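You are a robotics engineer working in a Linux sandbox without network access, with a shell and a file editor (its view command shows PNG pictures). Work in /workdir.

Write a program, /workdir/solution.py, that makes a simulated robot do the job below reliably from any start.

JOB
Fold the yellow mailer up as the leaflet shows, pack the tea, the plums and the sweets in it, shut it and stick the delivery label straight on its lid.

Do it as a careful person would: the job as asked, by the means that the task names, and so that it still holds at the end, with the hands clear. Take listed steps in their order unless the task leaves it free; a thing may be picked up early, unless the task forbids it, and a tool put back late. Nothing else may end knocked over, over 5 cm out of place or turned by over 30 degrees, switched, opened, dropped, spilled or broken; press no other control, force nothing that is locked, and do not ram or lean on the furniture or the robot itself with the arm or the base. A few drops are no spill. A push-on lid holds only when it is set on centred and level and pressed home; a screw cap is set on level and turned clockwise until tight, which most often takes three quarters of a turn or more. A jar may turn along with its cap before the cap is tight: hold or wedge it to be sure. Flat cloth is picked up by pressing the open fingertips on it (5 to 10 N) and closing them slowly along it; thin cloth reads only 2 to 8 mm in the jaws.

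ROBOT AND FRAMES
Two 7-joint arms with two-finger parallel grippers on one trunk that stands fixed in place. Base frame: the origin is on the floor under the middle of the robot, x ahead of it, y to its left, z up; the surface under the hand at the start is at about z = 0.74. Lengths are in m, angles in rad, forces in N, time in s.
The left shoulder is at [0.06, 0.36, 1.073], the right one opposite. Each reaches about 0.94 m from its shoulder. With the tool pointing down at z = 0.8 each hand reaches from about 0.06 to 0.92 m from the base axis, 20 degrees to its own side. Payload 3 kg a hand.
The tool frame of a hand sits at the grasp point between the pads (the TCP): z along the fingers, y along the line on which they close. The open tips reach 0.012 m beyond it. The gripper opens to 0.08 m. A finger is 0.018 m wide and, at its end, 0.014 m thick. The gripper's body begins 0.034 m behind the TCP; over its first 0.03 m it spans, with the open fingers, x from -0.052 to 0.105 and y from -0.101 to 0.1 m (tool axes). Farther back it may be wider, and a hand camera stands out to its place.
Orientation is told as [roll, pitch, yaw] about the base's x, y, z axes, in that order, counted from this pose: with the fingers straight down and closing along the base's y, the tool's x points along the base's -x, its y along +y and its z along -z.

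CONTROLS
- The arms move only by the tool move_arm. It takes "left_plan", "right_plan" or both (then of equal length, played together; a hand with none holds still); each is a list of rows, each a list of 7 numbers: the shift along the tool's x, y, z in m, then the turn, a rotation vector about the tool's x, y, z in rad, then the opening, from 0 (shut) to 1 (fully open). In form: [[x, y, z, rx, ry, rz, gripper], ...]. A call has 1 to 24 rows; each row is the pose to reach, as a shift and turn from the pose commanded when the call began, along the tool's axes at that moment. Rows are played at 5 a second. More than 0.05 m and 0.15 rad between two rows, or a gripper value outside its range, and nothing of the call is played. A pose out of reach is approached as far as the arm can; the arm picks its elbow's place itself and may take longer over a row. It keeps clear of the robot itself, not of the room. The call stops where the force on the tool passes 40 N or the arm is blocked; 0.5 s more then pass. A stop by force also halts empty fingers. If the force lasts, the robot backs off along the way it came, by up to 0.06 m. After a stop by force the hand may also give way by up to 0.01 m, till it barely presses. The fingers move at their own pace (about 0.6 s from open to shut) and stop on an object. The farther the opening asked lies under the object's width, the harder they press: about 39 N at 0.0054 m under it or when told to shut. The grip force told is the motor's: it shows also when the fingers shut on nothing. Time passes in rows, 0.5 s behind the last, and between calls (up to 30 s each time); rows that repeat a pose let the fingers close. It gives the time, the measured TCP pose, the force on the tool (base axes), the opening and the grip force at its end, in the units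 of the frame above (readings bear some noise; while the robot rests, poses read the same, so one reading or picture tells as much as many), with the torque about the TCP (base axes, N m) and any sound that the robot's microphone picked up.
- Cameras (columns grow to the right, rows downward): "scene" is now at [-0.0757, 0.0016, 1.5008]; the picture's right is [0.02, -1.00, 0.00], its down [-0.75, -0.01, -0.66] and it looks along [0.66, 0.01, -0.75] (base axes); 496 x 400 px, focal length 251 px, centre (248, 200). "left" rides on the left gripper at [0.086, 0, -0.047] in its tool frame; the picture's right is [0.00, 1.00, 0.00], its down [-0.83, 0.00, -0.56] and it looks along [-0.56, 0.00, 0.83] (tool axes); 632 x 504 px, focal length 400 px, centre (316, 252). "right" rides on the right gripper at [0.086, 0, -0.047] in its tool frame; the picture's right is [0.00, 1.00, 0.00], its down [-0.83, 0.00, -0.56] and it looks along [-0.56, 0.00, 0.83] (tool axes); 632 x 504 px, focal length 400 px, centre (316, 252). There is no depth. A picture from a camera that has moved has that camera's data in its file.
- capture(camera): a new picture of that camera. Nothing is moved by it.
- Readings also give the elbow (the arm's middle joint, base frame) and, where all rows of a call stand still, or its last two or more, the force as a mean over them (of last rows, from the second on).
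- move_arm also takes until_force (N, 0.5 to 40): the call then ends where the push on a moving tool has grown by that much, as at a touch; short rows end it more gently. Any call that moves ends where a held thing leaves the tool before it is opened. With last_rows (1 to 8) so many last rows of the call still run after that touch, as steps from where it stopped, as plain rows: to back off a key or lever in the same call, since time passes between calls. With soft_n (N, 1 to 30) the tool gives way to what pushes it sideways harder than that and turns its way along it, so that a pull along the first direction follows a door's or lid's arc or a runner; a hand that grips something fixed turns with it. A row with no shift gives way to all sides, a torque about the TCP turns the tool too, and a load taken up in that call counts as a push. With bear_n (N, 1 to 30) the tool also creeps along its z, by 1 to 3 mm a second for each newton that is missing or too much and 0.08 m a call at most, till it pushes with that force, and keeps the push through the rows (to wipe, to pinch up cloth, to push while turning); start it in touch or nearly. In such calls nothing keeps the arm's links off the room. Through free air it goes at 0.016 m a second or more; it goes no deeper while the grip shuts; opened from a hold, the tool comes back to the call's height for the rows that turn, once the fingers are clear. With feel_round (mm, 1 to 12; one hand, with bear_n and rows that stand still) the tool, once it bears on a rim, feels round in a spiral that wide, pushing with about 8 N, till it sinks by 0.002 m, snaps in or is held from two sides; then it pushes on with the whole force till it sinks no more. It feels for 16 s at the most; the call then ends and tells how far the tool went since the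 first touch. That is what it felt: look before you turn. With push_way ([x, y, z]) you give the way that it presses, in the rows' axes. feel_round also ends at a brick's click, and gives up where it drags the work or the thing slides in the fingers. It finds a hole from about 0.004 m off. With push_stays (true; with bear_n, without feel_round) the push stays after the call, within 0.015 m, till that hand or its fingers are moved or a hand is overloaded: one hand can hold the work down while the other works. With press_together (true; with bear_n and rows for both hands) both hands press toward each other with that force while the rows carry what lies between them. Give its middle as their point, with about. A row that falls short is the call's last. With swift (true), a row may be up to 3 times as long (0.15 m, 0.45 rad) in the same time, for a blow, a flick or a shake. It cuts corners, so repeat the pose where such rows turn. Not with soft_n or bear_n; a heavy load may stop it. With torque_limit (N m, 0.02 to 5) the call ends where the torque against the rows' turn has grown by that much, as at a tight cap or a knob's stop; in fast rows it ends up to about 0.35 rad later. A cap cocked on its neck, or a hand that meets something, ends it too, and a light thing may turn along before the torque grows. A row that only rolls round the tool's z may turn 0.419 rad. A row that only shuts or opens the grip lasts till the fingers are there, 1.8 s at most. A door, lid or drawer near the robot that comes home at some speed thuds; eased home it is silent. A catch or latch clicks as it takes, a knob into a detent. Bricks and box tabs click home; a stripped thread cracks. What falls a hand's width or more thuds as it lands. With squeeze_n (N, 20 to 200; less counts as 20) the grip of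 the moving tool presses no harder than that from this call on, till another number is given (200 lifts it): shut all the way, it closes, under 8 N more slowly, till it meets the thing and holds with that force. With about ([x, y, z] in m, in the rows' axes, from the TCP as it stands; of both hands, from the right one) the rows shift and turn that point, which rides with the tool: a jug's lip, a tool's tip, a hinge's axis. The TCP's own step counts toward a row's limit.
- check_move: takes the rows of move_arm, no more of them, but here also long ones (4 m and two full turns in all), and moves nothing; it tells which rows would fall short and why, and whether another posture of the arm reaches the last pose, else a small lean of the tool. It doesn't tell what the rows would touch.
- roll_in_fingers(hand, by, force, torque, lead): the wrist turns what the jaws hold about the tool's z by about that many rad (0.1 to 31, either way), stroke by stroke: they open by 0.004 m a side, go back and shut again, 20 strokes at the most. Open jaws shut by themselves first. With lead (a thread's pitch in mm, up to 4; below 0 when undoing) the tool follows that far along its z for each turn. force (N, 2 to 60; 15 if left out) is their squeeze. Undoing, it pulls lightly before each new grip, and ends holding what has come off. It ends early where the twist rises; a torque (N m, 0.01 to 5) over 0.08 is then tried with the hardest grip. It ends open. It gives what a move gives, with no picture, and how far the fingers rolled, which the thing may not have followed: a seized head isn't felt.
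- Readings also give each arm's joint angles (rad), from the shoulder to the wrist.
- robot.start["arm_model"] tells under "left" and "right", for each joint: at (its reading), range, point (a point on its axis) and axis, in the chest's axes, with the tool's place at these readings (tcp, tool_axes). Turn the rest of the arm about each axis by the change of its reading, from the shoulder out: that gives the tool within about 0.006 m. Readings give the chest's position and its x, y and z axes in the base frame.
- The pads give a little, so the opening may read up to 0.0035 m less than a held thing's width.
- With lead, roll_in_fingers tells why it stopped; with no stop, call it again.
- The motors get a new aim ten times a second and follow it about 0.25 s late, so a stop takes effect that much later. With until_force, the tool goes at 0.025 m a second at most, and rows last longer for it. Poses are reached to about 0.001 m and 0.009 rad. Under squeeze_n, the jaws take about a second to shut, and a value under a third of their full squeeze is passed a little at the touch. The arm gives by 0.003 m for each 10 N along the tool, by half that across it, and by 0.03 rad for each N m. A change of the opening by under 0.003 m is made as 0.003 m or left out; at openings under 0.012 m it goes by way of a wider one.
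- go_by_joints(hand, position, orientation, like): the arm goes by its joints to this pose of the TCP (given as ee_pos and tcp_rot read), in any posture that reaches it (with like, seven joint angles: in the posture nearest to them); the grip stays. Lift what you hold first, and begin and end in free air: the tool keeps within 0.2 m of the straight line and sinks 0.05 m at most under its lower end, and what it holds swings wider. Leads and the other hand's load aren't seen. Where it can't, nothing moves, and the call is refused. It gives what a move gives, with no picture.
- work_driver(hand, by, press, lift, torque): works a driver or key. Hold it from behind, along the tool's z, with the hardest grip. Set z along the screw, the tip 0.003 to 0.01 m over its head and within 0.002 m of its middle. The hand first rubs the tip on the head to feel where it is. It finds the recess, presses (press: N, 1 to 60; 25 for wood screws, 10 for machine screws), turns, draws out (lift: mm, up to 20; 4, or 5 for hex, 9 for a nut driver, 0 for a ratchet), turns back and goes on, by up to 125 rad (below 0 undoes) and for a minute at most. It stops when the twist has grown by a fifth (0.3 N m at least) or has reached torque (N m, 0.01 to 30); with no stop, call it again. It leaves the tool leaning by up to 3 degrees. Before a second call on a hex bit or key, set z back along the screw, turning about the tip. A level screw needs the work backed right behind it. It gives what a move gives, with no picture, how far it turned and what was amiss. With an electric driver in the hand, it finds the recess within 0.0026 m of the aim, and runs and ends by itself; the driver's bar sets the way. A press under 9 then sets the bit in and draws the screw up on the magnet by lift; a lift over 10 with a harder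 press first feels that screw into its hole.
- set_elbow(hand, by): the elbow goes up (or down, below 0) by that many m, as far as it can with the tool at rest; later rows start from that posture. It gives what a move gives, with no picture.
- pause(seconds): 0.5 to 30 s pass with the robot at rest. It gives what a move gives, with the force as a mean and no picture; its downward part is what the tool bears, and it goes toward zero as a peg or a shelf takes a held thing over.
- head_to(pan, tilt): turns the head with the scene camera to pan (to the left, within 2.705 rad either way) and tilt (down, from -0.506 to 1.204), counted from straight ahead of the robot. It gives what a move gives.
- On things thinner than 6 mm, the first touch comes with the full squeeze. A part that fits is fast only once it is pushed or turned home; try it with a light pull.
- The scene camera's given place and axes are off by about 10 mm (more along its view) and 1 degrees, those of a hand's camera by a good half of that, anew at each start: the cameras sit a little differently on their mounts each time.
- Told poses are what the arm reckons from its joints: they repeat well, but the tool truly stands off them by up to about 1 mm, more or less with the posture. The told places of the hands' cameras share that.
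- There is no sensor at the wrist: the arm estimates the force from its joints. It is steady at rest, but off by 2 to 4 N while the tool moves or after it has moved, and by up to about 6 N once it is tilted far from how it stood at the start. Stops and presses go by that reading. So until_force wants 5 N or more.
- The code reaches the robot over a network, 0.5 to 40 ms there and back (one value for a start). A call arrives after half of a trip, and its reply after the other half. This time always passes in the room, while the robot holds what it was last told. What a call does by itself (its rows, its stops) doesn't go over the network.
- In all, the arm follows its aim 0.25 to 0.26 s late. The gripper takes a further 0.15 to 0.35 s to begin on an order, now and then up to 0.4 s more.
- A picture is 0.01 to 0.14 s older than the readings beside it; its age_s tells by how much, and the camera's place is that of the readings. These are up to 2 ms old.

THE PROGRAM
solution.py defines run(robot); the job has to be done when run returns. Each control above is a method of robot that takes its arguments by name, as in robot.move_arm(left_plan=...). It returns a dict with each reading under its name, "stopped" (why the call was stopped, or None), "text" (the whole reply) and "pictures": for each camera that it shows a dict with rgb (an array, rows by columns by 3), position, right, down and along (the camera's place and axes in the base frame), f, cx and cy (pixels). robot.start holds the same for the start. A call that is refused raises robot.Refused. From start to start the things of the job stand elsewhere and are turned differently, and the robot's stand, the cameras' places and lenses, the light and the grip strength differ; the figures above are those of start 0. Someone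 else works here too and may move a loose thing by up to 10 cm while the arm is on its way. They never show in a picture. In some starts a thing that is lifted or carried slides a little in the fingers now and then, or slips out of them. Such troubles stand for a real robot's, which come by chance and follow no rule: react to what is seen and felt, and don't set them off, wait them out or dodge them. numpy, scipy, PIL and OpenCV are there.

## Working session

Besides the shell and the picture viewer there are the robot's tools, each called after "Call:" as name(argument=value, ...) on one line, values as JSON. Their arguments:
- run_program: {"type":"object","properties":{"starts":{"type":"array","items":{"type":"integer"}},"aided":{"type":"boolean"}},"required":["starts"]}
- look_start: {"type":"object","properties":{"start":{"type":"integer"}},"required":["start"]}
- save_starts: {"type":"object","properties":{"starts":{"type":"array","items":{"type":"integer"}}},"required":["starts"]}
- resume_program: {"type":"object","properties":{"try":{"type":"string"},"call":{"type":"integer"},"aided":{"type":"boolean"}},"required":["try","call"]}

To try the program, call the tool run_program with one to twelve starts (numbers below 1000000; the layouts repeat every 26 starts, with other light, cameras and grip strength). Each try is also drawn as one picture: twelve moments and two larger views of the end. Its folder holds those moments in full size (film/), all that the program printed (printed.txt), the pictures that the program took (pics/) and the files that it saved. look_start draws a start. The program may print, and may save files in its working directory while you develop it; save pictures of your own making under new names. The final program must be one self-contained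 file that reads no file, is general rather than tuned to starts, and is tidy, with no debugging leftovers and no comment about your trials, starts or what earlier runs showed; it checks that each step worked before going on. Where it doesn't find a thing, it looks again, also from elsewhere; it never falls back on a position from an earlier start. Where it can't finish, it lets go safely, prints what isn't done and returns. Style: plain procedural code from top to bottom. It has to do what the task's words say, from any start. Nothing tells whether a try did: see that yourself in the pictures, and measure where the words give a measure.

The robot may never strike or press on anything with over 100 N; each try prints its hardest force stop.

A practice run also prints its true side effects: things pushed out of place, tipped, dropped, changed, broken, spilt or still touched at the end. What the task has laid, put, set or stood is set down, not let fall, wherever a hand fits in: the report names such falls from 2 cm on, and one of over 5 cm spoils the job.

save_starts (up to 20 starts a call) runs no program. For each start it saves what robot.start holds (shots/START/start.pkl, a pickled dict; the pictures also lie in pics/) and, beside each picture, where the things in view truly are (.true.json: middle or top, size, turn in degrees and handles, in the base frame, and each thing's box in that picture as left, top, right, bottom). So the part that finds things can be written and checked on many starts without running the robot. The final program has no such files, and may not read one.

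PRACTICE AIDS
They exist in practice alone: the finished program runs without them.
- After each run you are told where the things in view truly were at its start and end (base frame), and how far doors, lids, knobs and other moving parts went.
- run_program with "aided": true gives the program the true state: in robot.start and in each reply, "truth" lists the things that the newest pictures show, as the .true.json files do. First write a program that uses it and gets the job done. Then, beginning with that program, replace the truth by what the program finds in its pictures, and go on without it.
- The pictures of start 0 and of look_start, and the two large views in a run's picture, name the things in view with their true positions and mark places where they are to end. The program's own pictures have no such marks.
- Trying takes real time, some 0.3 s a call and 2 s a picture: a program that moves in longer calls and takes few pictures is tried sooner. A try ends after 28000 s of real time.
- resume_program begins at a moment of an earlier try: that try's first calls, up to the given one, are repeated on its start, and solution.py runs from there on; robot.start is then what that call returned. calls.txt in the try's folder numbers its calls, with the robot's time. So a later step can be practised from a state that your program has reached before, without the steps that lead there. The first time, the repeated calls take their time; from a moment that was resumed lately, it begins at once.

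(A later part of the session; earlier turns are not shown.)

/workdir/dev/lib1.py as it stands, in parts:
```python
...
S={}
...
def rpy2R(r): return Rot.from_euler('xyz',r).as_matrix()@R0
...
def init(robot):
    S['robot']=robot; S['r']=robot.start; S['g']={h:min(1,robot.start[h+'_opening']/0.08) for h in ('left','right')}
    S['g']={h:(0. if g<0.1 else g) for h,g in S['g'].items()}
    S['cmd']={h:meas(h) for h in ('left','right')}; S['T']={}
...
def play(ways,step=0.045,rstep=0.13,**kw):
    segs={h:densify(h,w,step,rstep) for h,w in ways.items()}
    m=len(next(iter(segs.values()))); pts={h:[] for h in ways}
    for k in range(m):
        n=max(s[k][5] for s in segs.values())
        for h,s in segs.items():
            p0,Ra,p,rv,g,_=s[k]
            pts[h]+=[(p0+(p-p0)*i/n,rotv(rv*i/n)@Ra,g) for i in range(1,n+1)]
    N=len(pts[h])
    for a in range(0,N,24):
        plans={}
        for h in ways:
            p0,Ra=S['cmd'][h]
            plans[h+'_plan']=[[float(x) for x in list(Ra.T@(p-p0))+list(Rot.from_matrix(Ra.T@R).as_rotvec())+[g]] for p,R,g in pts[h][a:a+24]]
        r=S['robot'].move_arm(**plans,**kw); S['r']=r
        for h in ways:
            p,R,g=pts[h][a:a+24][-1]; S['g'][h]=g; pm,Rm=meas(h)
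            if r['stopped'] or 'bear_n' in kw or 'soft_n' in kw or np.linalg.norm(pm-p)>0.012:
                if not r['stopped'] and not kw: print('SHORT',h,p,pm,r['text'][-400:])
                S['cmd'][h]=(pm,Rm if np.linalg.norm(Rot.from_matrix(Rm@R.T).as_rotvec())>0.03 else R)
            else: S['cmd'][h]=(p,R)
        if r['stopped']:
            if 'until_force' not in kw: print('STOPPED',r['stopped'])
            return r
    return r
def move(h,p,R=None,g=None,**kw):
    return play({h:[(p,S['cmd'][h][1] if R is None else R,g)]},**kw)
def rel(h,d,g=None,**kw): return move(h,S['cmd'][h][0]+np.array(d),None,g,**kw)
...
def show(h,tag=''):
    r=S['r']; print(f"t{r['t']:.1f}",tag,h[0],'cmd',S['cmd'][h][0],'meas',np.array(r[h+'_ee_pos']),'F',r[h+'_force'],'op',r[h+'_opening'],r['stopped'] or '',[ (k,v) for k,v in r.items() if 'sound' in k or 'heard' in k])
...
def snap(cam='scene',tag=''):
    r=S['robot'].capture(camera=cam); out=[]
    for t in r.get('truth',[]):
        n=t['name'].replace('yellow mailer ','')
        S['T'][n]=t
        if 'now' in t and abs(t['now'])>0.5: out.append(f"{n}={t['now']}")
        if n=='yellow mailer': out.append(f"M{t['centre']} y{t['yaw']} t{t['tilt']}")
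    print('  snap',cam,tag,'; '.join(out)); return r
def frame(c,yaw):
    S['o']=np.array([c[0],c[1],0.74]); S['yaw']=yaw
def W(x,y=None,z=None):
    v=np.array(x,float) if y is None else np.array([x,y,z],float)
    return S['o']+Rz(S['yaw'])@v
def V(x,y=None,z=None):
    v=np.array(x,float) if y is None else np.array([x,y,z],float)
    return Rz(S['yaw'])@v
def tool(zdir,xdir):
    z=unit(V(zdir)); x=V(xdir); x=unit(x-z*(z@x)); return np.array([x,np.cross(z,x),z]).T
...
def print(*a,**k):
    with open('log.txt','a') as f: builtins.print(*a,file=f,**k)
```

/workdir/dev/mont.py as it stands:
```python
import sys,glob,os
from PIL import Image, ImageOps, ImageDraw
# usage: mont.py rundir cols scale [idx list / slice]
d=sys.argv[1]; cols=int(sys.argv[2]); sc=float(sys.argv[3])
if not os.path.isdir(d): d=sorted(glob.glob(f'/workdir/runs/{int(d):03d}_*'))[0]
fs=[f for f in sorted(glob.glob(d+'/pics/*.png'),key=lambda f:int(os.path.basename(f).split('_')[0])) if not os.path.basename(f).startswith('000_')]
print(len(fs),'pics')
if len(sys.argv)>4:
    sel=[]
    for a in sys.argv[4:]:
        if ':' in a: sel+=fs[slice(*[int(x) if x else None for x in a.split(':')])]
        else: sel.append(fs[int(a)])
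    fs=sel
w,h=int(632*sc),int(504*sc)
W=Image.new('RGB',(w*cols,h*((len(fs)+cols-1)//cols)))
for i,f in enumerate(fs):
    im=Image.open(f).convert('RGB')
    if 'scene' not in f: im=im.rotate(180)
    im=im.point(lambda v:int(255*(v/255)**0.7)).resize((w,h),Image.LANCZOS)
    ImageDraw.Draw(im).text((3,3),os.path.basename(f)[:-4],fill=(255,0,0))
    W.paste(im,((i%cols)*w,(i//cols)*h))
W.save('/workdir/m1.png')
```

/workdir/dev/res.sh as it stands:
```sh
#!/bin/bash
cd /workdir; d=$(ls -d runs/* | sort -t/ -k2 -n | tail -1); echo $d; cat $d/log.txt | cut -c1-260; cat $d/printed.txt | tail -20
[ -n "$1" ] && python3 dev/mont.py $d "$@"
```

Call:
run_program(starts=[7,9], aided=true)

```text
start 7: the program ran to its end; ended at 18 s after 14 calls; force stops 1, the hardest at 52 N; side effects: order box is still touched; picture: runs/009_start7/film.png
truly, at the start (base frame, m): yellow mailer middle [0.483, -0.07, 0.741], turned -92.0 degrees; tea middle [0.6, 0.191, 0.752], turned 150.0 degrees; yellow mailer inside top [0.487, -0.07, 0.743], turned -92.0 degrees; plums middle [0.604, 0.305, 0.751], turned 93.0 degrees; sweets middle [0.434, 0.243, 0.749], turned 127.0 degrees; delivery label middle [0.54, -0.504, 0.815], turned -68.0 degrees; yellow mailer right lid wing middle [0.654, -0.186, 0.741], turned to 0.0 degrees (shut 90.0, open 0.0); yellow mailer right back ear middle [0.565, -0.193, 0.741], turned to 0.0 degrees (shut 90.0, open 0.0); yellow mailer lid middle [0.657, -0.076, 0.741], turned to -0.0 degrees (shut 90.0, open 0.0); yellow mailer back wall middle [0.571, -0.073, 0.741], turned to -0.0 degrees (shut 90.0, open 0.0); yellow mailer right outer wall middle [0.478, -0.199, 0.741], turned to -0.0 degrees (shut 90.0, open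 0.0); yellow mailer tuck flap middle [0.74, -0.08, 0.741], turned to -0.0 degrees (shut 90.0, open 0.0); yellow mailer right inner wall middle [0.475, -0.266, 0.741], turned to 0.0 degrees (shut 90.0, open 0.0); yellow mailer left inner wall middle [0.491, 0.126, 0.741], turned to 0.0 degrees (shut 90.0, open 0.0); yellow mailer left lid wing middle [0.662, 0.033, 0.741], turned to 0.0 degrees (shut 90.0, open 0.0); yellow mailer left wall top middle [0.489, 0.093, 0.741], turned to 0.0 degrees (shut 90.0, open 0.0)
truly, at the end (base frame, m): yellow mailer middle [0.493, -0.069, 0.741], turned -92.0 degrees; tea middle [0.6, 0.191, 0.752], turned 150.0 degrees; yellow mailer inside top [0.497, -0.069, 0.743], turned -92.0 degrees; plums middle [0.604, 0.305, 0.751], turned 93.0 degrees; sweets middle [0.434, 0.243, 0.749], turned 127.0 degrees; delivery label middle [0.54, -0.504, 0.815], turned -68.0 degrees; yellow mailer back wall middle [0.581, -0.072, 0.741], turned to -0.0 degrees (shut 90.0, open 0.0); yellow mailer front wall middle [0.405, -0.066, 0.742], turned to 0.0 degrees (shut 90.0, open 0.0); yellow mailer right front ear middle [0.402, -0.186, 0.742], turned to 0.1 degrees (shut 90.0, open 0.0); yellow mailer left back ear middle [0.584, 0.048, 0.742], turned to 0.0 degrees (shut 90.0, open 0.0); yellow mailer right outer wall middle [0.488, -0.198, 0.742], turned to 0.1 degrees (shut 90.0, open 0.0); yellow mailer left outer wall middle [0.498, 0.06, 0.742], turned to 0.1 degrees (shut 90.0, open 0.0); yellow mailer lid middle [0.667, -0.075, 0.741], turned to 0.0 degrees (shut 90.0, open 0.0); yellow mailer left front ear middle [0.411, 0.054, 0.742], turned to 0.1 degrees (shut 90.0, open 0.0); yellow mailer left wall top middle [0.499, 0.094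, 0.742], turned to -0.0 degrees (shut 90.0, open 0.0); yellow mailer left lid wing middle [0.672, 0.034, 0.742], turned to 0.0 degrees (shut 90.0, open 0.0)
truly, parts that move: yellow mailer right lid wing turns from 90 (shut) to 0 (open) degrees: 0 at the start, 0 to 0 on the way, 0 at the end; yellow mailer right back ear turns from 90 (shut) to 0 (open) degrees: 0 at the start, 0 to 0 on the way, 0 at the end; yellow mailer lid turns from 90 (shut) to 0 (open) degrees: -0 at the start, -0 to -0 on the way, 0 at the end; yellow mailer back wall turns from 90 (shut) to 0 (open) degrees: -0 at the start, -0 to -0 on the way, -0 at the end; yellow mailer right outer wall turns from 90 (shut) to 0 (open) degrees: -0 at the start, -0 to 0.3 on the way, 0.1 at the end; yellow mailer tuck flap turns from 90 (shut) to 0 (open) degrees: -0 at the start, -0 to -0 on the way, -0 at the end; yellow mailer right inner wall turns from 90 (shut) to 0 (open) degrees: 0 at the start, 0 to 0 on the way, -0 at the end; yellow mailer left inner wall turns from 90 (shut) to 0 (open) degrees: 0 at the start, 0 to 0 on the way, 0 at the end

start 9: the program crashed; ended at 4 s after 2 calls; force stops 0; side effects: none; picture: runs/009_start9/film.png
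truly, at the start (base frame, m): yellow mailer middle [0.377, 0.015, 0.741], turned -92.0 degrees; tea middle [0.65, 0.205, 0.752], turned 146.0 degrees; yellow mailer inside top [0.381, 0.014, 0.743], turned -92.0 degrees; plums middle [0.494, 0.244, 0.751], turned 18.0 degrees; sweets middle [0.529, 0.383, 0.749], turned -38.0 degrees; delivery label middle [0.579, -0.371, 0.815], turned -106.0 degrees; yellow mailer right lid wing middle [0.548, -0.101, 0.741], turned to 0.0 degrees (shut 90.0, open 0.0); label feeder middle [0.621, -0.383, 0.777], turned -106.0 degrees; yellow mailer right back ear middle [0.459, -0.109, 0.741], turned to 0.0 degrees (shut 90.0, open 0.0); yellow mailer left inner wall middle [0.384, 0.211, 0.741], turned to 0.0 degrees (shut 90.0, open 0.0); yellow mailer tuck flap middle [0.634, 0.005, 0.741], turned to -0.0 degrees (shut 90.0, open 0.0); yellow mailer left wall top middle [0.383, 0.177, 0.741], turned to 0.0 degrees (shut 90.0, open 0.0); yellow mailer lid middle [0.551, 0.008, 0.741], turned to -0.0 degrees (shut 90.0, open 0.0); yellow mailer left back ear middle [0.468, 0.132, 0.741], turned to 0.0 degrees (shut 90.0, open 0.0); yellow mailer left outer wall middle [0.382, 0.143, 0.741], turned to -0.0 degrees (shut 90.0, open 0.0); yellow mailer right inner wall middle [0.37, -0.181, 0.741], turned to 0.0 degrees (shut 90.0, open 0.0)
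truly, at the end (base frame, m): yellow mailer middle [0.377, 0.015, 0.741], turned -92.0 degrees; tea middle [0.65, 0.205, 0.752], turned 146.0 degrees; yellow mailer inside top [0.381, 0.014, 0.743], turned -92.0 degrees; plums middle [0.494, 0.244, 0.751], turned 18.0 degrees; sweets middle [0.529, 0.383, 0.749], turned -38.0 degrees; delivery label middle [0.579, -0.371, 0.815], turned -106.0 degrees; yellow mailer right inner wall middle [0.37, -0.181, 0.741], turned to 0.0 degrees (shut 90.0, open 0.0); yellow mailer right wall top middle [0.371, -0.148, 0.741], turned to 0.0 degrees (shut 90.0, open 0.0); yellow mailer right outer wall middle [0.372, -0.114, 0.741], turned to -0.0 degrees (shut 90.0, open 0.0); yellow mailer right front ear middle [0.286, -0.103, 0.741], turned to -0.0 degrees (shut 90.0, open 0.0); yellow mailer right back ear middle [0.459, -0.109, 0.741], turned to 0.0 degrees (shut 90.0, open 0.0); yellow mailer left lid wing middle [0.556, 0.117, 0.741], turned to 0.0 degrees (shut 90.0, open 0.0); yellow mailer lid middle [0.551, 0.008, 0.741], turned to -0.0 degrees (shut 90.0, open 0.0); yellow mailer back wall middle [0.465, 0.011, 0.741], turned to -0.0 degrees (shut 90.0, open 0.0); yellow mailer left back ear middle [0.468, 0.132, 0.741], turned to 0.0 degrees (shut 90.0, open 0.0); yellow mailer tuck flap middle [0.634, 0.005, 0.741], turned to -0.0 degrees (shut 90.0, open 0.0)
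truly, parts that move: yellow mailer right lid wing turns from 90 (shut) to 0 (open) degrees: 0 at the start, 0 to 0 on the way, 0 at the end; yellow mailer right back ear turns from 90 (shut) to 0 (open) degrees: 0 at the start, 0 to 0 on the way, 0 at the end; yellow mailer left inner wall turns from 90 (shut) to 0 (open) degrees: 0 at the start, 0 to 0 on the way, 0 at the end; yellow mailer tuck flap turns from 90 (shut) to 0 (open) degrees: -0 at the start, -0 to -0 on the way, -0 at the end; yellow mailer left wall top turns from 90 (shut) to 0 (open) degrees: 0 at the start, 0 to 0 on the way, 0 at the end; yellow mailer lid turns from 90 (shut) to 0 (open) degrees: -0 at the start, -0 to -0 on the way, -0 at the end; yellow mailer left back ear turns from 90 (shut) to 0 (open) degrees: 0 at the start, 0 to 0 on the way, 0 at the end; yellow mailer left outer wall turns from 90 (shut) to 0 (open) degrees: -0 at the start, -0 to -0 on the way, -0 at the end
Traceback (most recent call last):
  File "solution.py", line 101, in run
    play({'left':[(W(0,0.15,0.25),rpy2R([0,0,-1.5]),1),(W(0,0.04,0.06),RL,1)],'right':[(W(0.2,-0.135,0.2),RR,0),(W(0.2,-0.135,0.1),RR,0)]})
    ~~~~^^^^^^^^^^^^^^^^^^^^^^^^^^^^^^^^^^^^^^^^^^^^^^^^^^^^^^^^^^^^^^^^^^^^^^^^^^^^^^^^^^^^^^^^^^^^^^^^^^^^^^^^^^^^^^^^^^^^^^^^^^^^^^^^^^^
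  File "solution.py", line 40, in play
    r=S['robot'].move_arm(**plans,**kw); S['r']=r
Refused: row 1 steps farther than a row can; nothing moved
```

```bash
cd /workdir; cat runs/009*/log.txt; /workdir/dev/res.sh 6 0.45
```

```text
t8.8  l cmd [ 0.528  -0.0716  0.749 ] meas [ 0.5281 -0.0723  0.7577] F [-7.2, 3.2, 21.7] op 0.08  []
off [-0.0215  0.0007 -0.0091]
STOPPED stopped in row 8 (right hand): the force on the tool passed its limit at 52 N (the readings are from after the stop); the commanded pose is now the measured one
t12.6  r cmd [ 0.3799 -0.1003  0.7584] meas [ 0.3799 -0.1003  0.7584] F [1.6, -0.1, 4.5] op 0.0394 stopped in row 8 (right hand): the force on the tool passed its limit at 52 N (the readings are from after the stop); the commanded pose is now the measured one []
t13.8  r cmd [ 0.3819 -0.1004  0.7584] meas [ 0.3829 -0.0999  0.7587] F [1.3, 1.1, 5.1] op 0.0402  []
t14.5  r cmd [ 0.3839 -0.1004  0.7584] meas [ 0.3833 -0.0999  0.7585] F [-1.7, 0.5, 6.6] op 0.0394  []
t15.2  r cmd [ 0.3859 -0.1005  0.7584] meas [ 0.3844 -0.0999  0.7583] F [-5.5, -0.5, 7.9] op 0.0386  []
  snap right  M[0.493, -0.069, 0.741] y-92.0 t0
t16.7  r cmd [ 0.391  -0.1007  0.7789] meas [ 0.3914 -0.1016  0.7775] F [1.8, 0.4, -2.6] op 0.0402  []
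  snap right 20 M[0.493, -0.069, 0.741] y-92.0 t0
t18.1  r cmd [ 0.401 -0.101  0.797] meas [ 0.4013 -0.1018  0.7954] F [-0.8, 1.1, -1.2] op 0.0402  []
  snap right 40 M[0.493, -0.069, 0.741] y-92.0 t0
SHORT left [0.4327 0.0131 0.8271] [0.5159 0.0654 0.9932] h, approached as far as the arm can: row 10 (row 10: the arm would meet the robot's body; short by 0.021 m and 0.017 rad)
left joints allow a turn about the tool's z of: [2.967, -2.618]
right joints allow a turn about the tool's z of: [0.524, -0.175]
chest position: [0.0001, 0.0001, 1.0728]
chest axes: [[1.0, 0.0001, -0.0001], [-0.0001, 1.0, 0.0], [0.0001, 0.0, 1.0]]
head pan, tilt: [0.014, 0.918]
SHORT right [ 0.2351 -0.1802  0.8543] [ 0.3224 -0.1836  0.9487] h, approached as far as the arm can: row 10 (row 10: the arm would meet the robot's body; short by 0.021 m and 0.017 rad)
left joints allow a turn about the tool's z of: [2.967, -2.618]
right joints allow a turn about the tool's z of: [0.524, -0.175]
chest position: [0.0001, 0.0001, 1.0728]
chest axes: [[1.0, 0.0001, -0.0001], [-0.0001, 1.0, 0.0], [0.0001, 0.0, 1.0]]
head pan, tilt: [0.014, 0.918]
runs/009_start9
SHORT left [0.4327 0.0131 0.8271] [0.5159 0.0654 0.9932] h, approached as far as the arm can: row 10 (row 10: the arm would meet the robot's body; short by 0.021 m and 0.017 rad)
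left joints allow a turn about the tool's z of: [2.967, -2.618]
right joints allow a turn about the tool's z of: [0.524, -0.175]
chest position: [0.0001, 0.0001, 1.0728]
chest axes: [[1.0, 0.0001, -0.0001], [-0.0001, 1.0, 0.0], [0.0001, 0.0, 1.0]]
head pan, tilt: [0.014, 0.918]
SHORT right [ 0.2351 -0.1802  0.8543] [ 0.3224 -0.1836  0.9487] h, approached as far as the arm can: row 10 (row 10: the arm would meet the robot's body; short by 0.021 m and 0.017 rad)
left joints allow a turn about the tool's z of: [2.967, -2.618]
right joints allow a turn about the tool's z of: [0.524, -0.175]
chest position: [0.0001, 0.0001, 1.0728]
chest axes: [[1.0, 0.0001, -0.0001], [-0.0001, 1.0, 0.0], [0.0001, 0.0, 1.0]]
head pan, tilt: [0.014, 0.918]
Traceback (most recent call last):
  File "solution.py", line 101, in run
    play({'left':[(W(0,0.15,0.25),rpy2R([0,0,-1.5]),1),(W(0,0.04,0.06),RL,1)],'right':[(W(0.2,-0.135,0.2),RR,0),(W(0.2,-0.135,0.1),RR,0)]})
    ~~~~^^^^^^^^^^^^^^^^^^^^^^^^^^^^^^^^^^^^^^^^^^^^^^^^^^^^^^^^^^^^^^^^^^^^^^^^^^^^^^^^^^^^^^^^^^^^^^^^^^^^^^^^^^^^^^^^^^^^^^^^^^^^^^^^^^^
  File "solution.py", line 40, in play
    r=S['robot'].move_arm(**plans,**kw); S['r']=r
Refused: row 1 steps farther than a row can; nothing moved
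0 picsTraceback (most recent call last):
    fh = fp.fileno()
         ^^^^^^^^^
AttributeError: '_idat' object has no attribute 'fileno'

During handling of the above exception, another exception occurred:

Traceback (most recent call last):
  File "/workdir/dev/mont.py", line 22, in <module>
    W.save('/workdir/m1.png')
    ~~~~~~^^^^^^^^^^^^^^^^^^^
ValueError: cannot write empty image
```

View /workdir/m1.png

```bash
cd /workdir; python3 - <<'E'
s=open('dev/lib1.py').read()
s=s.replace("if not r['stopped'] and not kw: print('SHORT',h,p,pm,r['text'][-400:])","if not r['stopped'] and not kw: print('SHORT',h,p,pm,[l for l in r['text'].split('\\n') if 'short' in l]); raise SystemExit")
open('dev/lib1.py','w').write(s)
s=open('dev/mont.py').read()
s=s.replace("w,h=int","if not fs: sys.exit()\nw,h=int")
open('dev/mont.py','w').write(s)
E
sed -i 's/tail -20/tail -4/' dev/res.sh
cat dev/lib1.py > solution.py; cat >> solution.py <<'E'
def steps(name,inward,n=10,dz=0.0015,pre=0.0003,rad=0.06):
    p0=S['cmd']['right'][0]
    for i in range(1,n+1):
        z=i*dz
        move('right',p0+V(inward)*(rad-np.sqrt(rad**2-z**2)+pre*i)+[0,0,z]); show('right'); snap('right',round(z,4))
        if i>3 and S['T'][name]['now']<0.3*z/rad/D: return False
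    return True
def run(robot):
    init(robot)
    frame((0.483,-0.07),-92.2*D)
    RR=tool([0,0,-1],[0,-1,0])
    X=0.03
    RL=tool([0.0,-0.7,-1],[0,1,0])
    play({'left':[(W(0,0.15,0.25),rpy2R([0,0,-1.5]),1),(W(0,0.045,0.06),RL,1)],'right':[(W(0.2,-0.135,0.2),RR,0),(W(0.2,-0.135,0.1),RR,0)]})
    move('left',W(0,0.045,0.022),RL)
    move('left',W(0,0.045,0.008),RL,step=0.003); show('left')
    play({'right':[(W(X,-0.135,0.06),RR),(W(X,-0.135,0.02),RR)]})
    play({'right':[(W(X,-0.135,0.0115),RR),(W(X,-0.118,0.0115),RR)]},step=0.002); show('right'); show('left'); snap('right')
    ok=steps('front wall',[0,1,0])
    if not ok:
        rel('right',[0,0,0.03]); 
        a=3*D; RR=tool([0,np.sin(a),-np.cos(a)],[1,0,0]); yv=V(0,-np.cos(a),-np.sin(a))
        off=yv*0.04+RR[:,2]*0.012
        move('right',W(X,-0.135,0.05)-off,RR,g=1)
        move('right',W(X,-0.125,0.01)-off)
        play({'right':[(W(X,-0.125,0.0005)-off,RR),(W(X,-0.109,0.0005)-off,RR)]},step=0.002); show('right'); show('left'); snap('right')
        ok=steps('front wall',[0,1,0])
E
```

```text
(no output)
```

Call:
run_program(starts=[7], aided=true)

```text
start 7: the program ran to its end; ended at 26 s after 28 calls; force stops 1, the hardest at 40 N; side effects: order box is still touched; order box front is still touched; picture: runs/010_start7/film.png
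truly, at the start (base frame, m): yellow mailer middle [0.483, -0.07, 0.741], turned -92.0 degrees; tea middle [0.6, 0.191, 0.752], turned 150.0 degrees; yellow mailer inside top [0.487, -0.07, 0.743], turned -92.0 degrees; plums middle [0.604, 0.305, 0.751], turned 93.0 degrees; sweets middle [0.434, 0.243, 0.749], turned 127.0 degrees; delivery label middle [0.54, -0.504, 0.815], turned -68.0 degrees; yellow mailer right lid wing middle [0.654, -0.186, 0.741], turned to 0.0 degrees (shut 90.0, open 0.0); yellow mailer right back ear middle [0.565, -0.193, 0.741], turned to 0.0 degrees (shut 90.0, open 0.0); yellow mailer lid middle [0.657, -0.076, 0.741], turned to -0.0 degrees (shut 90.0, open 0.0); yellow mailer back wall middle [0.571, -0.073, 0.741], turned to -0.0 degrees (shut 90.0, open 0.0); yellow mailer right outer wall middle [0.478, -0.199, 0.741], turned to -0.0 degrees (shut 90.0, open 0.0); yellow mailer tuck flap middle [0.74, -0.08, 0.741], turned to -0.0 degrees (shut 90.0, open 0.0); yellow mailer right inner wall middle [0.475, -0.266, 0.741], turned to 0.0 degrees (shut 90.0, open 0.0); yellow mailer left inner wall middle [0.491, 0.126, 0.741], turned to 0.0 degrees (shut 90.0, open 0.0); yellow mailer left lid wing middle [0.662, 0.033, 0.741], turned to 0.0 degrees (shut 90.0, open 0.0); yellow mailer left wall top middle [0.489, 0.093, 0.741], turned to 0.0 degrees (shut 90.0, open 0.0)
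truly, at the end (base frame, m): yellow mailer middle [0.493, -0.071, 0.742], turned -92.0 degrees; tea middle [0.6, 0.191, 0.752], turned 150.0 degrees; yellow mailer inside top [0.497, -0.071, 0.744], turned -92.0 degrees; plums middle [0.604, 0.305, 0.751], turned 93.0 degrees; sweets middle [0.434, 0.243, 0.749], turned 127.0 degrees; delivery label middle [0.54, -0.504, 0.815], turned -68.0 degrees; yellow mailer front wall middle [0.405, -0.068, 0.745], turned to 1.7 degrees (shut 90.0, open 0.0); yellow mailer back wall middle [0.581, -0.073, 0.742], turned to 0.9 degrees (shut 90.0, open 0.0); yellow mailer right front ear middle [0.402, -0.188, 0.745], turned to 0.0 degrees (shut 90.0, open 0.0); yellow mailer right outer wall middle [0.489, -0.199, 0.743], turned to 0.1 degrees (shut 90.0, open 0.0); yellow mailer left back ear middle [0.583, 0.047, 0.742], turned to 0.0 degrees (shut 90.0, open 0.0); yellow mailer left outer wall middle [0.497, 0.058, 0.742], turned to 0.0 degrees (shut 90.0, open 0.0); yellow mailer lid middle [0.667, -0.076, 0.742], turned to 0.0 degrees (shut 90.0, open 0.0); yellow mailer left front ear middle [0.41, 0.053, 0.745], turned to 0.0 degrees (shut 90.0, open 0.0); yellow mailer left wall top middle [0.498, 0.092, 0.743], turned to 0.0 degrees (shut 90.0, open 0.0); yellow mailer left lid wing middle [0.672, 0.033, 0.742], turned to 0.0 degrees (shut 90.0, open 0.0)
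truly, parts that move: yellow mailer right lid wing turns from 90 (shut) to 0 (open) degrees: 0 at the start, 0 to 0 on the way, 0 at the end; yellow mailer right back ear turns from 90 (shut) to 0 (open) degrees: 0 at the start, 0 to 0 on the way, 0 at the end; yellow mailer lid turns from 90 (shut) to 0 (open) degrees: -0 at the start, -0 to -0 on the way, 0 at the end; yellow mailer back wall turns from 90 (shut) to 0 (open) degrees: -0 at the start, -0 to 0.9 on the way, 0.9 at the end; yellow mailer right outer wall turns from 90 (shut) to 0 (open) degrees: -0 at the start, -0 to 0.1 on the way, 0.1 at the end; yellow mailer tuck flap turns from 90 (shut) to 0 (open) degrees: -0 at the start, -0 to -0 on the way, -0 at the end; yellow mailer right inner wall turns from 90 (shut) to 0 (open) degrees: 0 at the start, 0 to 0 on the way, -0 at the end; yellow mailer left inner wall turns from 90 (shut) to 0 (open) degrees: 0 at the start, 0 to 0 on the way, 0 at the end
```

```bash
cd /workdir; /workdir/dev/res.sh 6 0.45
```

```text
runs/010_start7
t8.5  l cmd [ 0.528  -0.0717  0.748 ] meas [ 0.5282 -0.0722  0.7577] F [-10.1, 7.6, 25.9] op 0.08  []
STOPPED stopped in row 9 (right hand): the force on the tool passed its limit at 40 N (the readings are from after the stop); the commanded pose is now the measured one
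t12.3  r cmd [ 0.3507 -0.0949  0.7521] meas [ 0.3507 -0.0949  0.7521] F [0.3, 0.7, 0.1] op 0.0 stopped in row 9 (right hand): the force on the tool passed its limit at 40 N (the readings are from after the stop); the commanded pose is now the measured one []
t12.3  l cmd [ 0.528  -0.0717  0.748 ] meas [ 0.5289 -0.0725  0.758 ] F [-3.4, 1.3, 3.8] op 0.08 stopped in row 9 (right hand): the force on the tool passed its limit at 40 N (the readings are from after the stop); the commanded pose is now the measured one []
  snap right  M[0.484, -0.07, 0.741] y-92.0 t0
t13.0  r cmd [ 0.351  -0.0949  0.7536] meas [ 0.3506 -0.095   0.7533] F [-0.2, 0.2, -0.2] op 0.0  []
  snap right 0.0015 M[0.484, -0.07, 0.741] y-92.0 t0
t13.7  r cmd [ 0.3514 -0.0949  0.7551] meas [ 0.3517 -0.0953  0.7549] F [-1.3, -0.1, -1.0] op 0.0  []
  snap right 0.003 M[0.484, -0.07, 0.741] y-92.0 t0
t14.4  r cmd [ 0.3518 -0.0949  0.7566] meas [ 0.3517 -0.0953  0.7565] F [0.8, -0.2, -2.2] op 0.0  []
  snap right 0.0045 M[0.484, -0.07, 0.741] y-92.0 t0
t15.2  r cmd [ 0.3522 -0.095   0.7581] meas [ 0.3524 -0.0955  0.758 ] F [0.3, -1.5, -1.7] op 0.0  []
  snap right 0.006 M[0.484, -0.07, 0.741] y-92.0 t0
t23.0  r cmd [ 0.4122 -0.0973  0.7546] meas [ 0.4114 -0.0978  0.7547] F [-3.3, 1.1, 0.0] op 0.08  []
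t23.0  l cmd [ 0.528  -0.0717  0.748 ] meas [ 0.5297 -0.0728  0.7582] F [-1.7, 1.5, 3.9] op 0.08  []
  snap right  M[0.491, -0.071, 0.741] y-92.0 t0
t23.7  r cmd [ 0.4125 -0.0973  0.7561] meas [ 0.4117 -0.0981  0.7556] F [-3.6, 0.8, -3.0] op 0.08  []
  snap right 0.0015 M[0.492, -0.071, 0.742] y-92.0 t0
t24.5  r cmd [ 0.4129 -0.0973  0.7576] meas [ 0.4119 -0.0979  0.7571] F [-2.9, 0.5, -3.6] op 0.08  []
  snap right 0.003 M[0.492, -0.071, 0.742] y-92.0 t0; front wall=1.2
t25.2  r cmd [ 0.4133 -0.0973  0.7591] meas [ 0.412  -0.0979  0.7582] F [-3.4, 0.7, -3.5] op 0.08  []
  snap right 0.0045 M[0.492, -0.071, 0.742] y-92.0 t1; front wall=1.4; back wall=0.6
t25.9  r cmd [ 0.4137 -0.0974  0.7606] meas [ 0.4131 -0.0974  0.7599] F [-4.4, -0.8, -3.1] op 0.08  []
  snap right 0.006 M[0.493, -0.071, 0.742] y-92.0 t1; front wall=1.7; back wall=0.9
10 pics
```

```bash
cd /workdir; cat dev/lib1.py > solution.py; cat >> solution.py <<'E'
def steps(name,inward,zs,pre=0.0002,rad=0.06):
    p0=S['cmd']['right'][0]
    for i,z in enumerate(zs):
        move('right',p0+V(inward)*(rad-np.sqrt(rad**2-z**2)+pre*i)+[0,0,z],step=0.003); show('right'); snap('right',round(z,4))
        if i>2 and S['T'][name]['now']<0.3*z/rad/D: return False
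    return True
def P(t,X,r=0.04):
    t=t*D
    return W(X,-0.058-r*np.cos(t)-0.0015*np.sin(t)-0.009,0.012+0.0015+r*np.sin(t)-0.0015*np.cos(t))
def spring(X):
    RR=tool([0,0,-1],[0,-1,0])
    for th in (60,90,120,150):
        a0=max(S['T']['front wall']['now'],20)
        if a0<45:
            RT=tool([0,0.5,-1],[0,-1,0])
            play({'right':[(W(X,-0.14,0.05),RT,0),(W(X,-0.14,0.018),RT,0),(W(X,-0.115,0.018),RT),(W(X,-0.105,0.035),RT),(P(55,X),RR)]},step=0.02); a0=55
        else: play({'right':[(W(X,-0.14,0.035),RR,0),(P(a0,X)+V(0,-0.03,0),RR)]},step=0.02)
        play({'right':[(P(t,X),RR) for t in np.linspace(a0,th,6)]},step=0.02); show('right'); snap('right',th)
        play({'right':[(P(t,X),RR) for t in range(th-15,69,-15)]+[(W(X,-0.14,0.05),RR)]},step=0.02); snap('right',f'rel{th}')
    S['r']=S['robot'].pause(seconds=5); snap('right','+5s')
def run(robot):
    init(robot)
    frame((0.483,-0.07),-92.2*D)
    RR=tool([0,0,-1],[0,-1,0])
    X=0.03
    RL=tool([0.0,-0.7,-1],[0,1,0])
    play({'left':[(W(0,0.15,0.25),rpy2R([0,0,-1.5]),1),(W(0,0.04,0.06),RL,1)],'right':[(W(0.2,-0.135,0.2),RR,0),(W(0.2,-0.135,0.1),RR,0)]})
    move('left',W(0,0.04,0.022),RL)
    move('left',W(0,0.04,0.009),RL,step=0.003); show('left')
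    play({'right':[(W(X,-0.135,0.06),RR),(W(X,-0.135,0.016),RR)]})
    play({'right':[(W(X,-0.131,0.0126),RR),(W(X,-0.120,0.0126),RR)]},step=0.001); show('right'); show('left'); snap('right')
    zs=[0.002,0.004,0.006,0.008,0.011,0.015,0.02,0.025,0.03,0.04]
    ok=steps('front wall',[0,1,0],zs)
    if not ok:
        rel('right',[0,0,0.03]); 
        a=3*D; RR=tool([0,np.sin(a),-np.cos(a)],[1,0,0]); yv=V(0,-np.cos(a),-np.sin(a))
        off=yv*0.04+RR[:,2]*0.012
        move('right',W(X,-0.135,0.05)-off,RR,g=1)
        move('right',W(X,-0.125,0.005)-off)
        play({'right':[(W(X,-0.122,0.0014)-off,RR),(W(X,-0.107,0.0014)-off,RR)]},step=0.001); show('right'); show('left'); snap('right')
        ok=steps('front wall',[0,1,0],zs)
    if ok:
        rel('right',V(0,-0.05,0),step=0.01); snap('right','rel')
        rel('right',V(0,0,0.05)); move('right',W(X,-0.16,0.09),tool([0,0,-1],[0,-1,0]),g=0)
        frame(S['T']['yellow mailer']['centre'],S['T']['yellow mailer']['yaw']*D)
        spring(X)
E
```

```text
(no output)
```

Call:
run_program(starts=[7], aided=true)

```text
start 7: the program ran to its end; ended at 67 s after 61 calls; force stops 0; side effects: order box is still touched; order box front is still touched; picture: runs/011_start7/film.png
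truly, at the start (base frame, m): yellow mailer middle [0.483, -0.07, 0.741], turned -92.0 degrees; tea middle [0.6, 0.191, 0.752], turned 150.0 degrees; yellow mailer inside top [0.487, -0.07, 0.743], turned -92.0 degrees; plums middle [0.604, 0.305, 0.751], turned 93.0 degrees; sweets middle [0.434, 0.243, 0.749], turned 127.0 degrees; delivery label middle [0.54, -0.504, 0.815], turned -68.0 degrees; yellow mailer right lid wing middle [0.654, -0.186, 0.741], turned to 0.0 degrees (shut 90.0, open 0.0); yellow mailer right back ear middle [0.565, -0.193, 0.741], turned to 0.0 degrees (shut 90.0, open 0.0); yellow mailer lid middle [0.657, -0.076, 0.741], turned to -0.0 degrees (shut 90.0, open 0.0); yellow mailer back wall middle [0.571, -0.073, 0.741], turned to -0.0 degrees (shut 90.0, open 0.0); yellow mailer right outer wall middle [0.478, -0.199, 0.741], turned to -0.0 degrees (shut 90.0, open 0.0); yellow mailer tuck flap middle [0.74, -0.08, 0.741], turned to -0.0 degrees (shut 90.0, open 0.0); yellow mailer right inner wall middle [0.475, -0.266, 0.741], turned to 0.0 degrees (shut 90.0, open 0.0); yellow mailer left inner wall middle [0.491, 0.126, 0.741], turned to 0.0 degrees (shut 90.0, open 0.0); yellow mailer left lid wing middle [0.662, 0.033, 0.741], turned to 0.0 degrees (shut 90.0, open 0.0); yellow mailer left wall top middle [0.489, 0.093, 0.741], turned to 0.0 degrees (shut 90.0, open 0.0)
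truly, at the end (base frame, m): yellow mailer middle [0.491, -0.07, 0.741], turned -91.0 degrees; tea middle [0.6, 0.191, 0.752], turned 150.0 degrees; yellow mailer inside top [0.495, -0.07, 0.743], turned -91.0 degrees; plums middle [0.604, 0.305, 0.751], turned 93.0 degrees; sweets middle [0.434, 0.243, 0.749], turned 127.0 degrees; delivery label middle [0.54, -0.504, 0.815], turned -68.0 degrees; yellow mailer front wall middle [0.453, -0.07, 0.765], turned to 129.3 degrees (shut 90.0, open 0.0); yellow mailer back wall middle [0.579, -0.072, 0.741], turned to 0.0 degrees (shut 90.0, open 0.0); yellow mailer right front ear middle [0.45, -0.19, 0.764], turned to 0.0 degrees (shut 90.0, open 0.0); yellow mailer right outer wall middle [0.489, -0.199, 0.742], turned to 0.4 degrees (shut 90.0, open 0.0); yellow mailer right back ear middle [0.576, -0.192, 0.742], turned to 0.0 degrees (shut 90.0, open 0.0); yellow mailer left back ear middle [0.579, 0.049, 0.742], turned to 0.0 degrees (shut 90.0, open 0.0); yellow mailer left outer wall middle [0.493, 0.059, 0.742], turned to 0.4 degrees (shut 90.0, open 0.0); yellow mailer lid middle [0.665, -0.073, 0.742], turned to -0.0 degrees (shut 90.0, open 0.0); yellow mailer left front ear middle [0.454, 0.051, 0.764], turned to 0.0 degrees (shut 90.0, open 0.0); yellow mailer left wall top middle [0.493, 0.093, 0.742], turned to -0.0 degrees (shut 90.0, open 0.0)
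truly, parts that move: yellow mailer right lid wing turns from 90 (shut) to 0 (open) degrees: 0 at the start, 0 to 0 on the way, 0 at the end; yellow mailer right back ear turns from 90 (shut) to 0 (open) degrees: 0 at the start, 0 to 0 on the way, 0 at the end; yellow mailer lid turns from 90 (shut) to 0 (open) degrees: -0 at the start, -0 to -0 on the way, -0 at the end; yellow mailer back wall turns from 90 (shut) to 0 (open) degrees: -0 at the start, -0 to 3.8 on the way, 0 at the end; yellow mailer right outer wall turns from 90 (shut) to 0 (open) degrees: -0 at the start, -0 to 0.8 on the way, 0.4 at the end; yellow mailer tuck flap turns from 90 (shut) to 0 (open) degrees: -0 at the start, -0 to -0 on the way, -0 at the end; yellow mailer right inner wall turns from 90 (shut) to 0 (open) degrees: 0 at the start, 0 to 0 on the way, -0 at the end; yellow mailer left inner wall turns from 90 (shut) to 0 (open) degrees: 0 at the start, 0 to 0 on the way, 0 at the end
```

```bash
cd /workdir; /workdir/dev/res.sh 7 0.4
```

```text
runs/011_start7
t8.8  l cmd [ 0.523  -0.0715  0.749 ] meas [ 0.5231 -0.0722  0.7577] F [-6.7, 2.8, 21.8] op 0.08  []
t14.7  r cmd [ 0.3619 -0.0954  0.7526] meas [ 0.358  -0.0957  0.7527] F [-9.4, -0.3, 0.7] op 0.0  []
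t14.7  l cmd [ 0.523  -0.0715  0.749 ] meas [ 0.5252 -0.0727  0.7578] F [-2.3, 1.1, 19.5] op 0.08  []
  snap right  M[0.486, -0.071, 0.741] y-92.0 t0
t15.4  r cmd [ 0.362  -0.0954  0.7546] meas [ 0.3581 -0.0958  0.7537] F [-9.4, -0.1, -1.5] op 0.0  []
  snap right 0.002 M[0.486, -0.071, 0.741] y-92.0 t0; front wall=0.9
t16.1  r cmd [ 0.3623 -0.0954  0.7566] meas [ 0.3582 -0.096   0.7556] F [-8.4, -0.8, -2.3] op 0.0  []
  snap right 0.004 M[0.486, -0.071, 0.741] y-92.0 t0; front wall=2.8
t16.8  r cmd [ 0.3626 -0.0954  0.7586] meas [ 0.3624 -0.0955  0.7589] F [-0.1, 0.3, -2.7] op 0.0  []
  snap right 0.006 M[0.487, -0.071, 0.741] y-92.0 t0; front wall=1.2
t17.5  r cmd [ 0.3631 -0.0954  0.7606] meas [ 0.363  -0.0952  0.7608] F [0.5, -1.0, -2.5] op 0.0  []
  snap right 0.008 M[0.487, -0.071, 0.741] y-92.0 t0; front wall=1.2
t27.1  r cmd [ 0.4142 -0.0974  0.7555] meas [ 0.4092 -0.0975  0.7543] F [-11.3, -2.3, 1.3] op 0.08  []
t27.1  l cmd [ 0.523  -0.0715  0.749 ] meas [ 0.527  -0.0721  0.7577] F [1.4, 0.2, 18.0] op 0.08  []
  snap right  M[0.489, -0.071, 0.741] y-92.0 t0; front wall=0.8
t27.8  r cmd [ 0.4142 -0.0974  0.7575] meas [ 0.4095 -0.0975  0.7565] F [-10.9, -0.8, -1.0] op 0.08  []
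  snap right 0.002 M[0.489, -0.071, 0.741] y-92.0 t0; front wall=2.6
t28.5  r cmd [ 0.4145 -0.0974  0.7595] meas [ 0.4101 -0.0972  0.7582] F [-9.4, -0.3, -2.8] op 0.08  []
  snap right 0.004 M[0.489, -0.07, 0.741] y-92.0 t0; front wall=4.3
t29.3  r cmd [ 0.4149 -0.0974  0.7615] meas [ 0.4109 -0.0975  0.7602] F [-9.7, 0.4, -4.4] op 0.08  []
  snap right 0.006 M[0.49, -0.071, 0.742] y-91.0 t0; front wall=5.9
t30.0  r cmd [ 0.4154 -0.0974  0.7635] meas [ 0.4109 -0.0975  0.7618] F [-9.5, -2.7, -4.2] op 0.08  []
  snap right 0.008 M[0.49, -0.071, 0.742] y-91.0 t0; front wall=7.3
t30.9  r cmd [ 0.416  -0.0974  0.7665] meas [ 0.4112 -0.0976  0.7645] F [-11.2, -2.4, -3.8] op 0.08  []
  snap right 0.011 M[0.49, -0.071, 0.742] y-91.0 t0; front wall=10.0
t31.8  r cmd [ 0.4171 -0.0975  0.7705] meas [ 0.4122 -0.0977  0.7688] F [-11.5, 0.8, -3.8] op 0.08  []
  snap right 0.015 M[0.49, -0.071, 0.742] y-91.0 t1; front wall=12.1; back wall=0.7
t32.8  r cmd [ 0.4188 -0.0976  0.7755] meas [ 0.4129 -0.0976  0.7725] F [-12.3, -2.2, -7.6] op 0.08  []
  snap right 0.02 M[0.491, -0.07, 0.743] y-91.0 t2; front wall=12.0; back wall=2.0
t33.7  r cmd [ 0.4211 -0.0976  0.7805] meas [ 0.414  -0.0976  0.7765] F [-14.6, -1.4, -8.4] op 0.08  []
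  snap right 0.025 M[0.492, -0.07, 0.745] y-91.0 t4; front wall=10.6; back wall=3.8; right outer wall=0.6; left outer wall=0.6
t34.6  r cmd [ 0.4238 -0.0977  0.7855] meas [ 0.4195 -0.0979  0.7845] F [-8.3, -1.8, -2.5] op 0.08  []
  snap right 0.03 M[0.492, -0.07, 0.742] y-91.0 t1; front wall=27.5; back wall=0.7; right outer wall=0.8; left outer wall=0.8
t36.1  r cmd [ 0.4313 -0.098   0.7955] meas [ 0.4273 -0.0983  0.7949] F [-8.9, 0.2, -1.1] op 0.08  []
  snap right 0.04 M[0.492, -0.07, 0.741] y-91.0 t0; front wall=42.0; right outer wall=0.8; left outer wall=0.8
  snap right rel M[0.491, -0.07, 0.741] y-91.0 t0; front wall=16.0; right outer wall=0.7; left outer wall=0.7
t49.0  r cmd [ 0.4022 -0.0985  0.7874] meas [ 0.3999 -0.0981  0.7914] F [-8.7, -2.5, 11.9] op 0.0  []
  snap right 60 M[0.492, -0.07, 0.741] y-91.0 t0; front wall=66.6
  snap right rel60 M[0.492, -0.07, 0.741] y-91.0 t0; front wall=32.5
t55.2  r cmd [ 0.422  -0.0988  0.7935] meas [ 0.4211 -0.0995  0.7935] F [-4.3, 0.0, -1.5] op 0.0  []
  snap right 90 M[0.491, -0.07, 0.741] y-91.0 t0; front wall=88.8
  snap right rel90 M[0.491, -0.07, 0.741] y-91.0 t0; front wall=42.4
t62.0  r cmd [ 0.4422 -0.0992  0.7889] meas [ 0.4412 -0.0996  0.7895] F [-5.2, 0.2, 1.6] op 0.0  []
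  snap right 120 M[0.491, -0.07, 0.741] y-91.0 t0; front wall=117.4
  snap right rel120 M[0.491, -0.07, 0.741] y-91.0 t0; front wall=57.4
SHORT right [ 0.4574 -0.0994  0.7748] [ 0.4481 -0.0994  0.7851] ['right hand out of reach, approached as far as the arm can: row 7 (row 7: the arm would meet the other arm; short by 0.013 m and 0.0 rad)']
23 pics
```

```bash
cd /workdir
python3 dev/mont.py 11 5 0.55 9:19
```

```text
23 pics
```

View /workdir/m1.png

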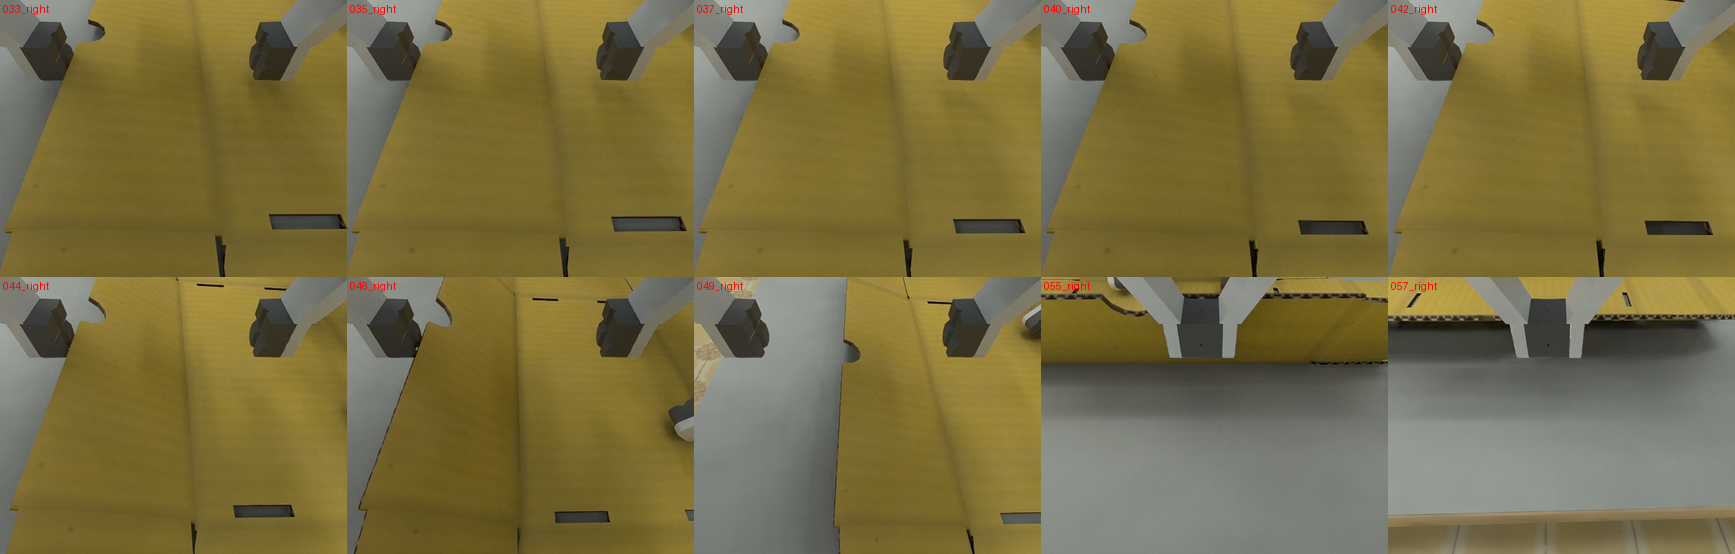

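```bash
cd /workdir
tail -22 runs/011_start7/calls.txt | head -8
cat dev/lib1.py > solution.py; cat >> solution.py <<'E'
def P(t,X,r=0.04):
    t=t*D
    return W(X,-0.058-r*np.cos(t)-0.0015*np.sin(t)-0.009,0.012+0.0015+r*np.sin(t)-0.0015*np.cos(t))
def run(robot):
    init(robot)
    frame((0.491,-0.07),-91.2*D)
    RR=tool([0,0,-1],[0,-1,0]); X=0.0
    rel('left',[0,0,0.1])
    RL=tool([0.4,0,-1],[-1,0,0])
    play({'left':[(W(-0.185,0,0.12),RL,1),(W(-0.185,0,0.024),RL,1)]})
    move('left',W(-0.185,0,0.008),step=0.003); show('left')
    def fold(th,dwell=0):
        a0=max(S['T']['front wall']['now'],20)
        play({'right':[(W(X+0.03,-0.14,0.035),RR,0),(P(a0,X+0.03)+V(0,-0.03,0),RR)]},step=0.03)
        play({'right':[(P(t,X+0.03),RR) for t in np.linspace(a0,th,8)]},step=0.02); show('right'); snap('right',th)
        if dwell: S['r']=robot.pause(seconds=dwell); show('right')
        play({'right':[(P(t,X+0.03),RR) for t in range(th-15,69,-15)]+[(W(X+0.03,-0.14,0.05),RR)]},step=0.02); snap('right',f'rel{th}')
    snap('right')
    fold(120,12)
    fold(150)
    fold(176)
    S['r']=robot.pause(seconds=10); snap('right','+10s')
    # unfold to 20 deg
    play({'right':[(W(0.03,-0.12,0.09),RR),(W(0.03,-0.03,0.09),RR),(W(0.03,-0.03,0.05),RR),(W(0.03,-0.07,0.04),RR),(W(0.03,-0.09,0.025),RR)]},step=0.02); show('right'); snap('right','unfold')
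    play({'right':[(W(0.03,-0.07,0.04),RR),(W(0.03,-0.02,0.05),RR),(W(0.03,-0.02,0.1),RR)]},step=0.02); snap('right','after unfold')
    snap('scene')
E
```

```text
40 36.1 s capture
41 37.8 s move_arm
42 37.8 s capture
43 38.8 s move_arm
44 42.0 s move_arm
45 47.3 s move_arm
46 49.0 s move_arm
47 49.0 s capture
```

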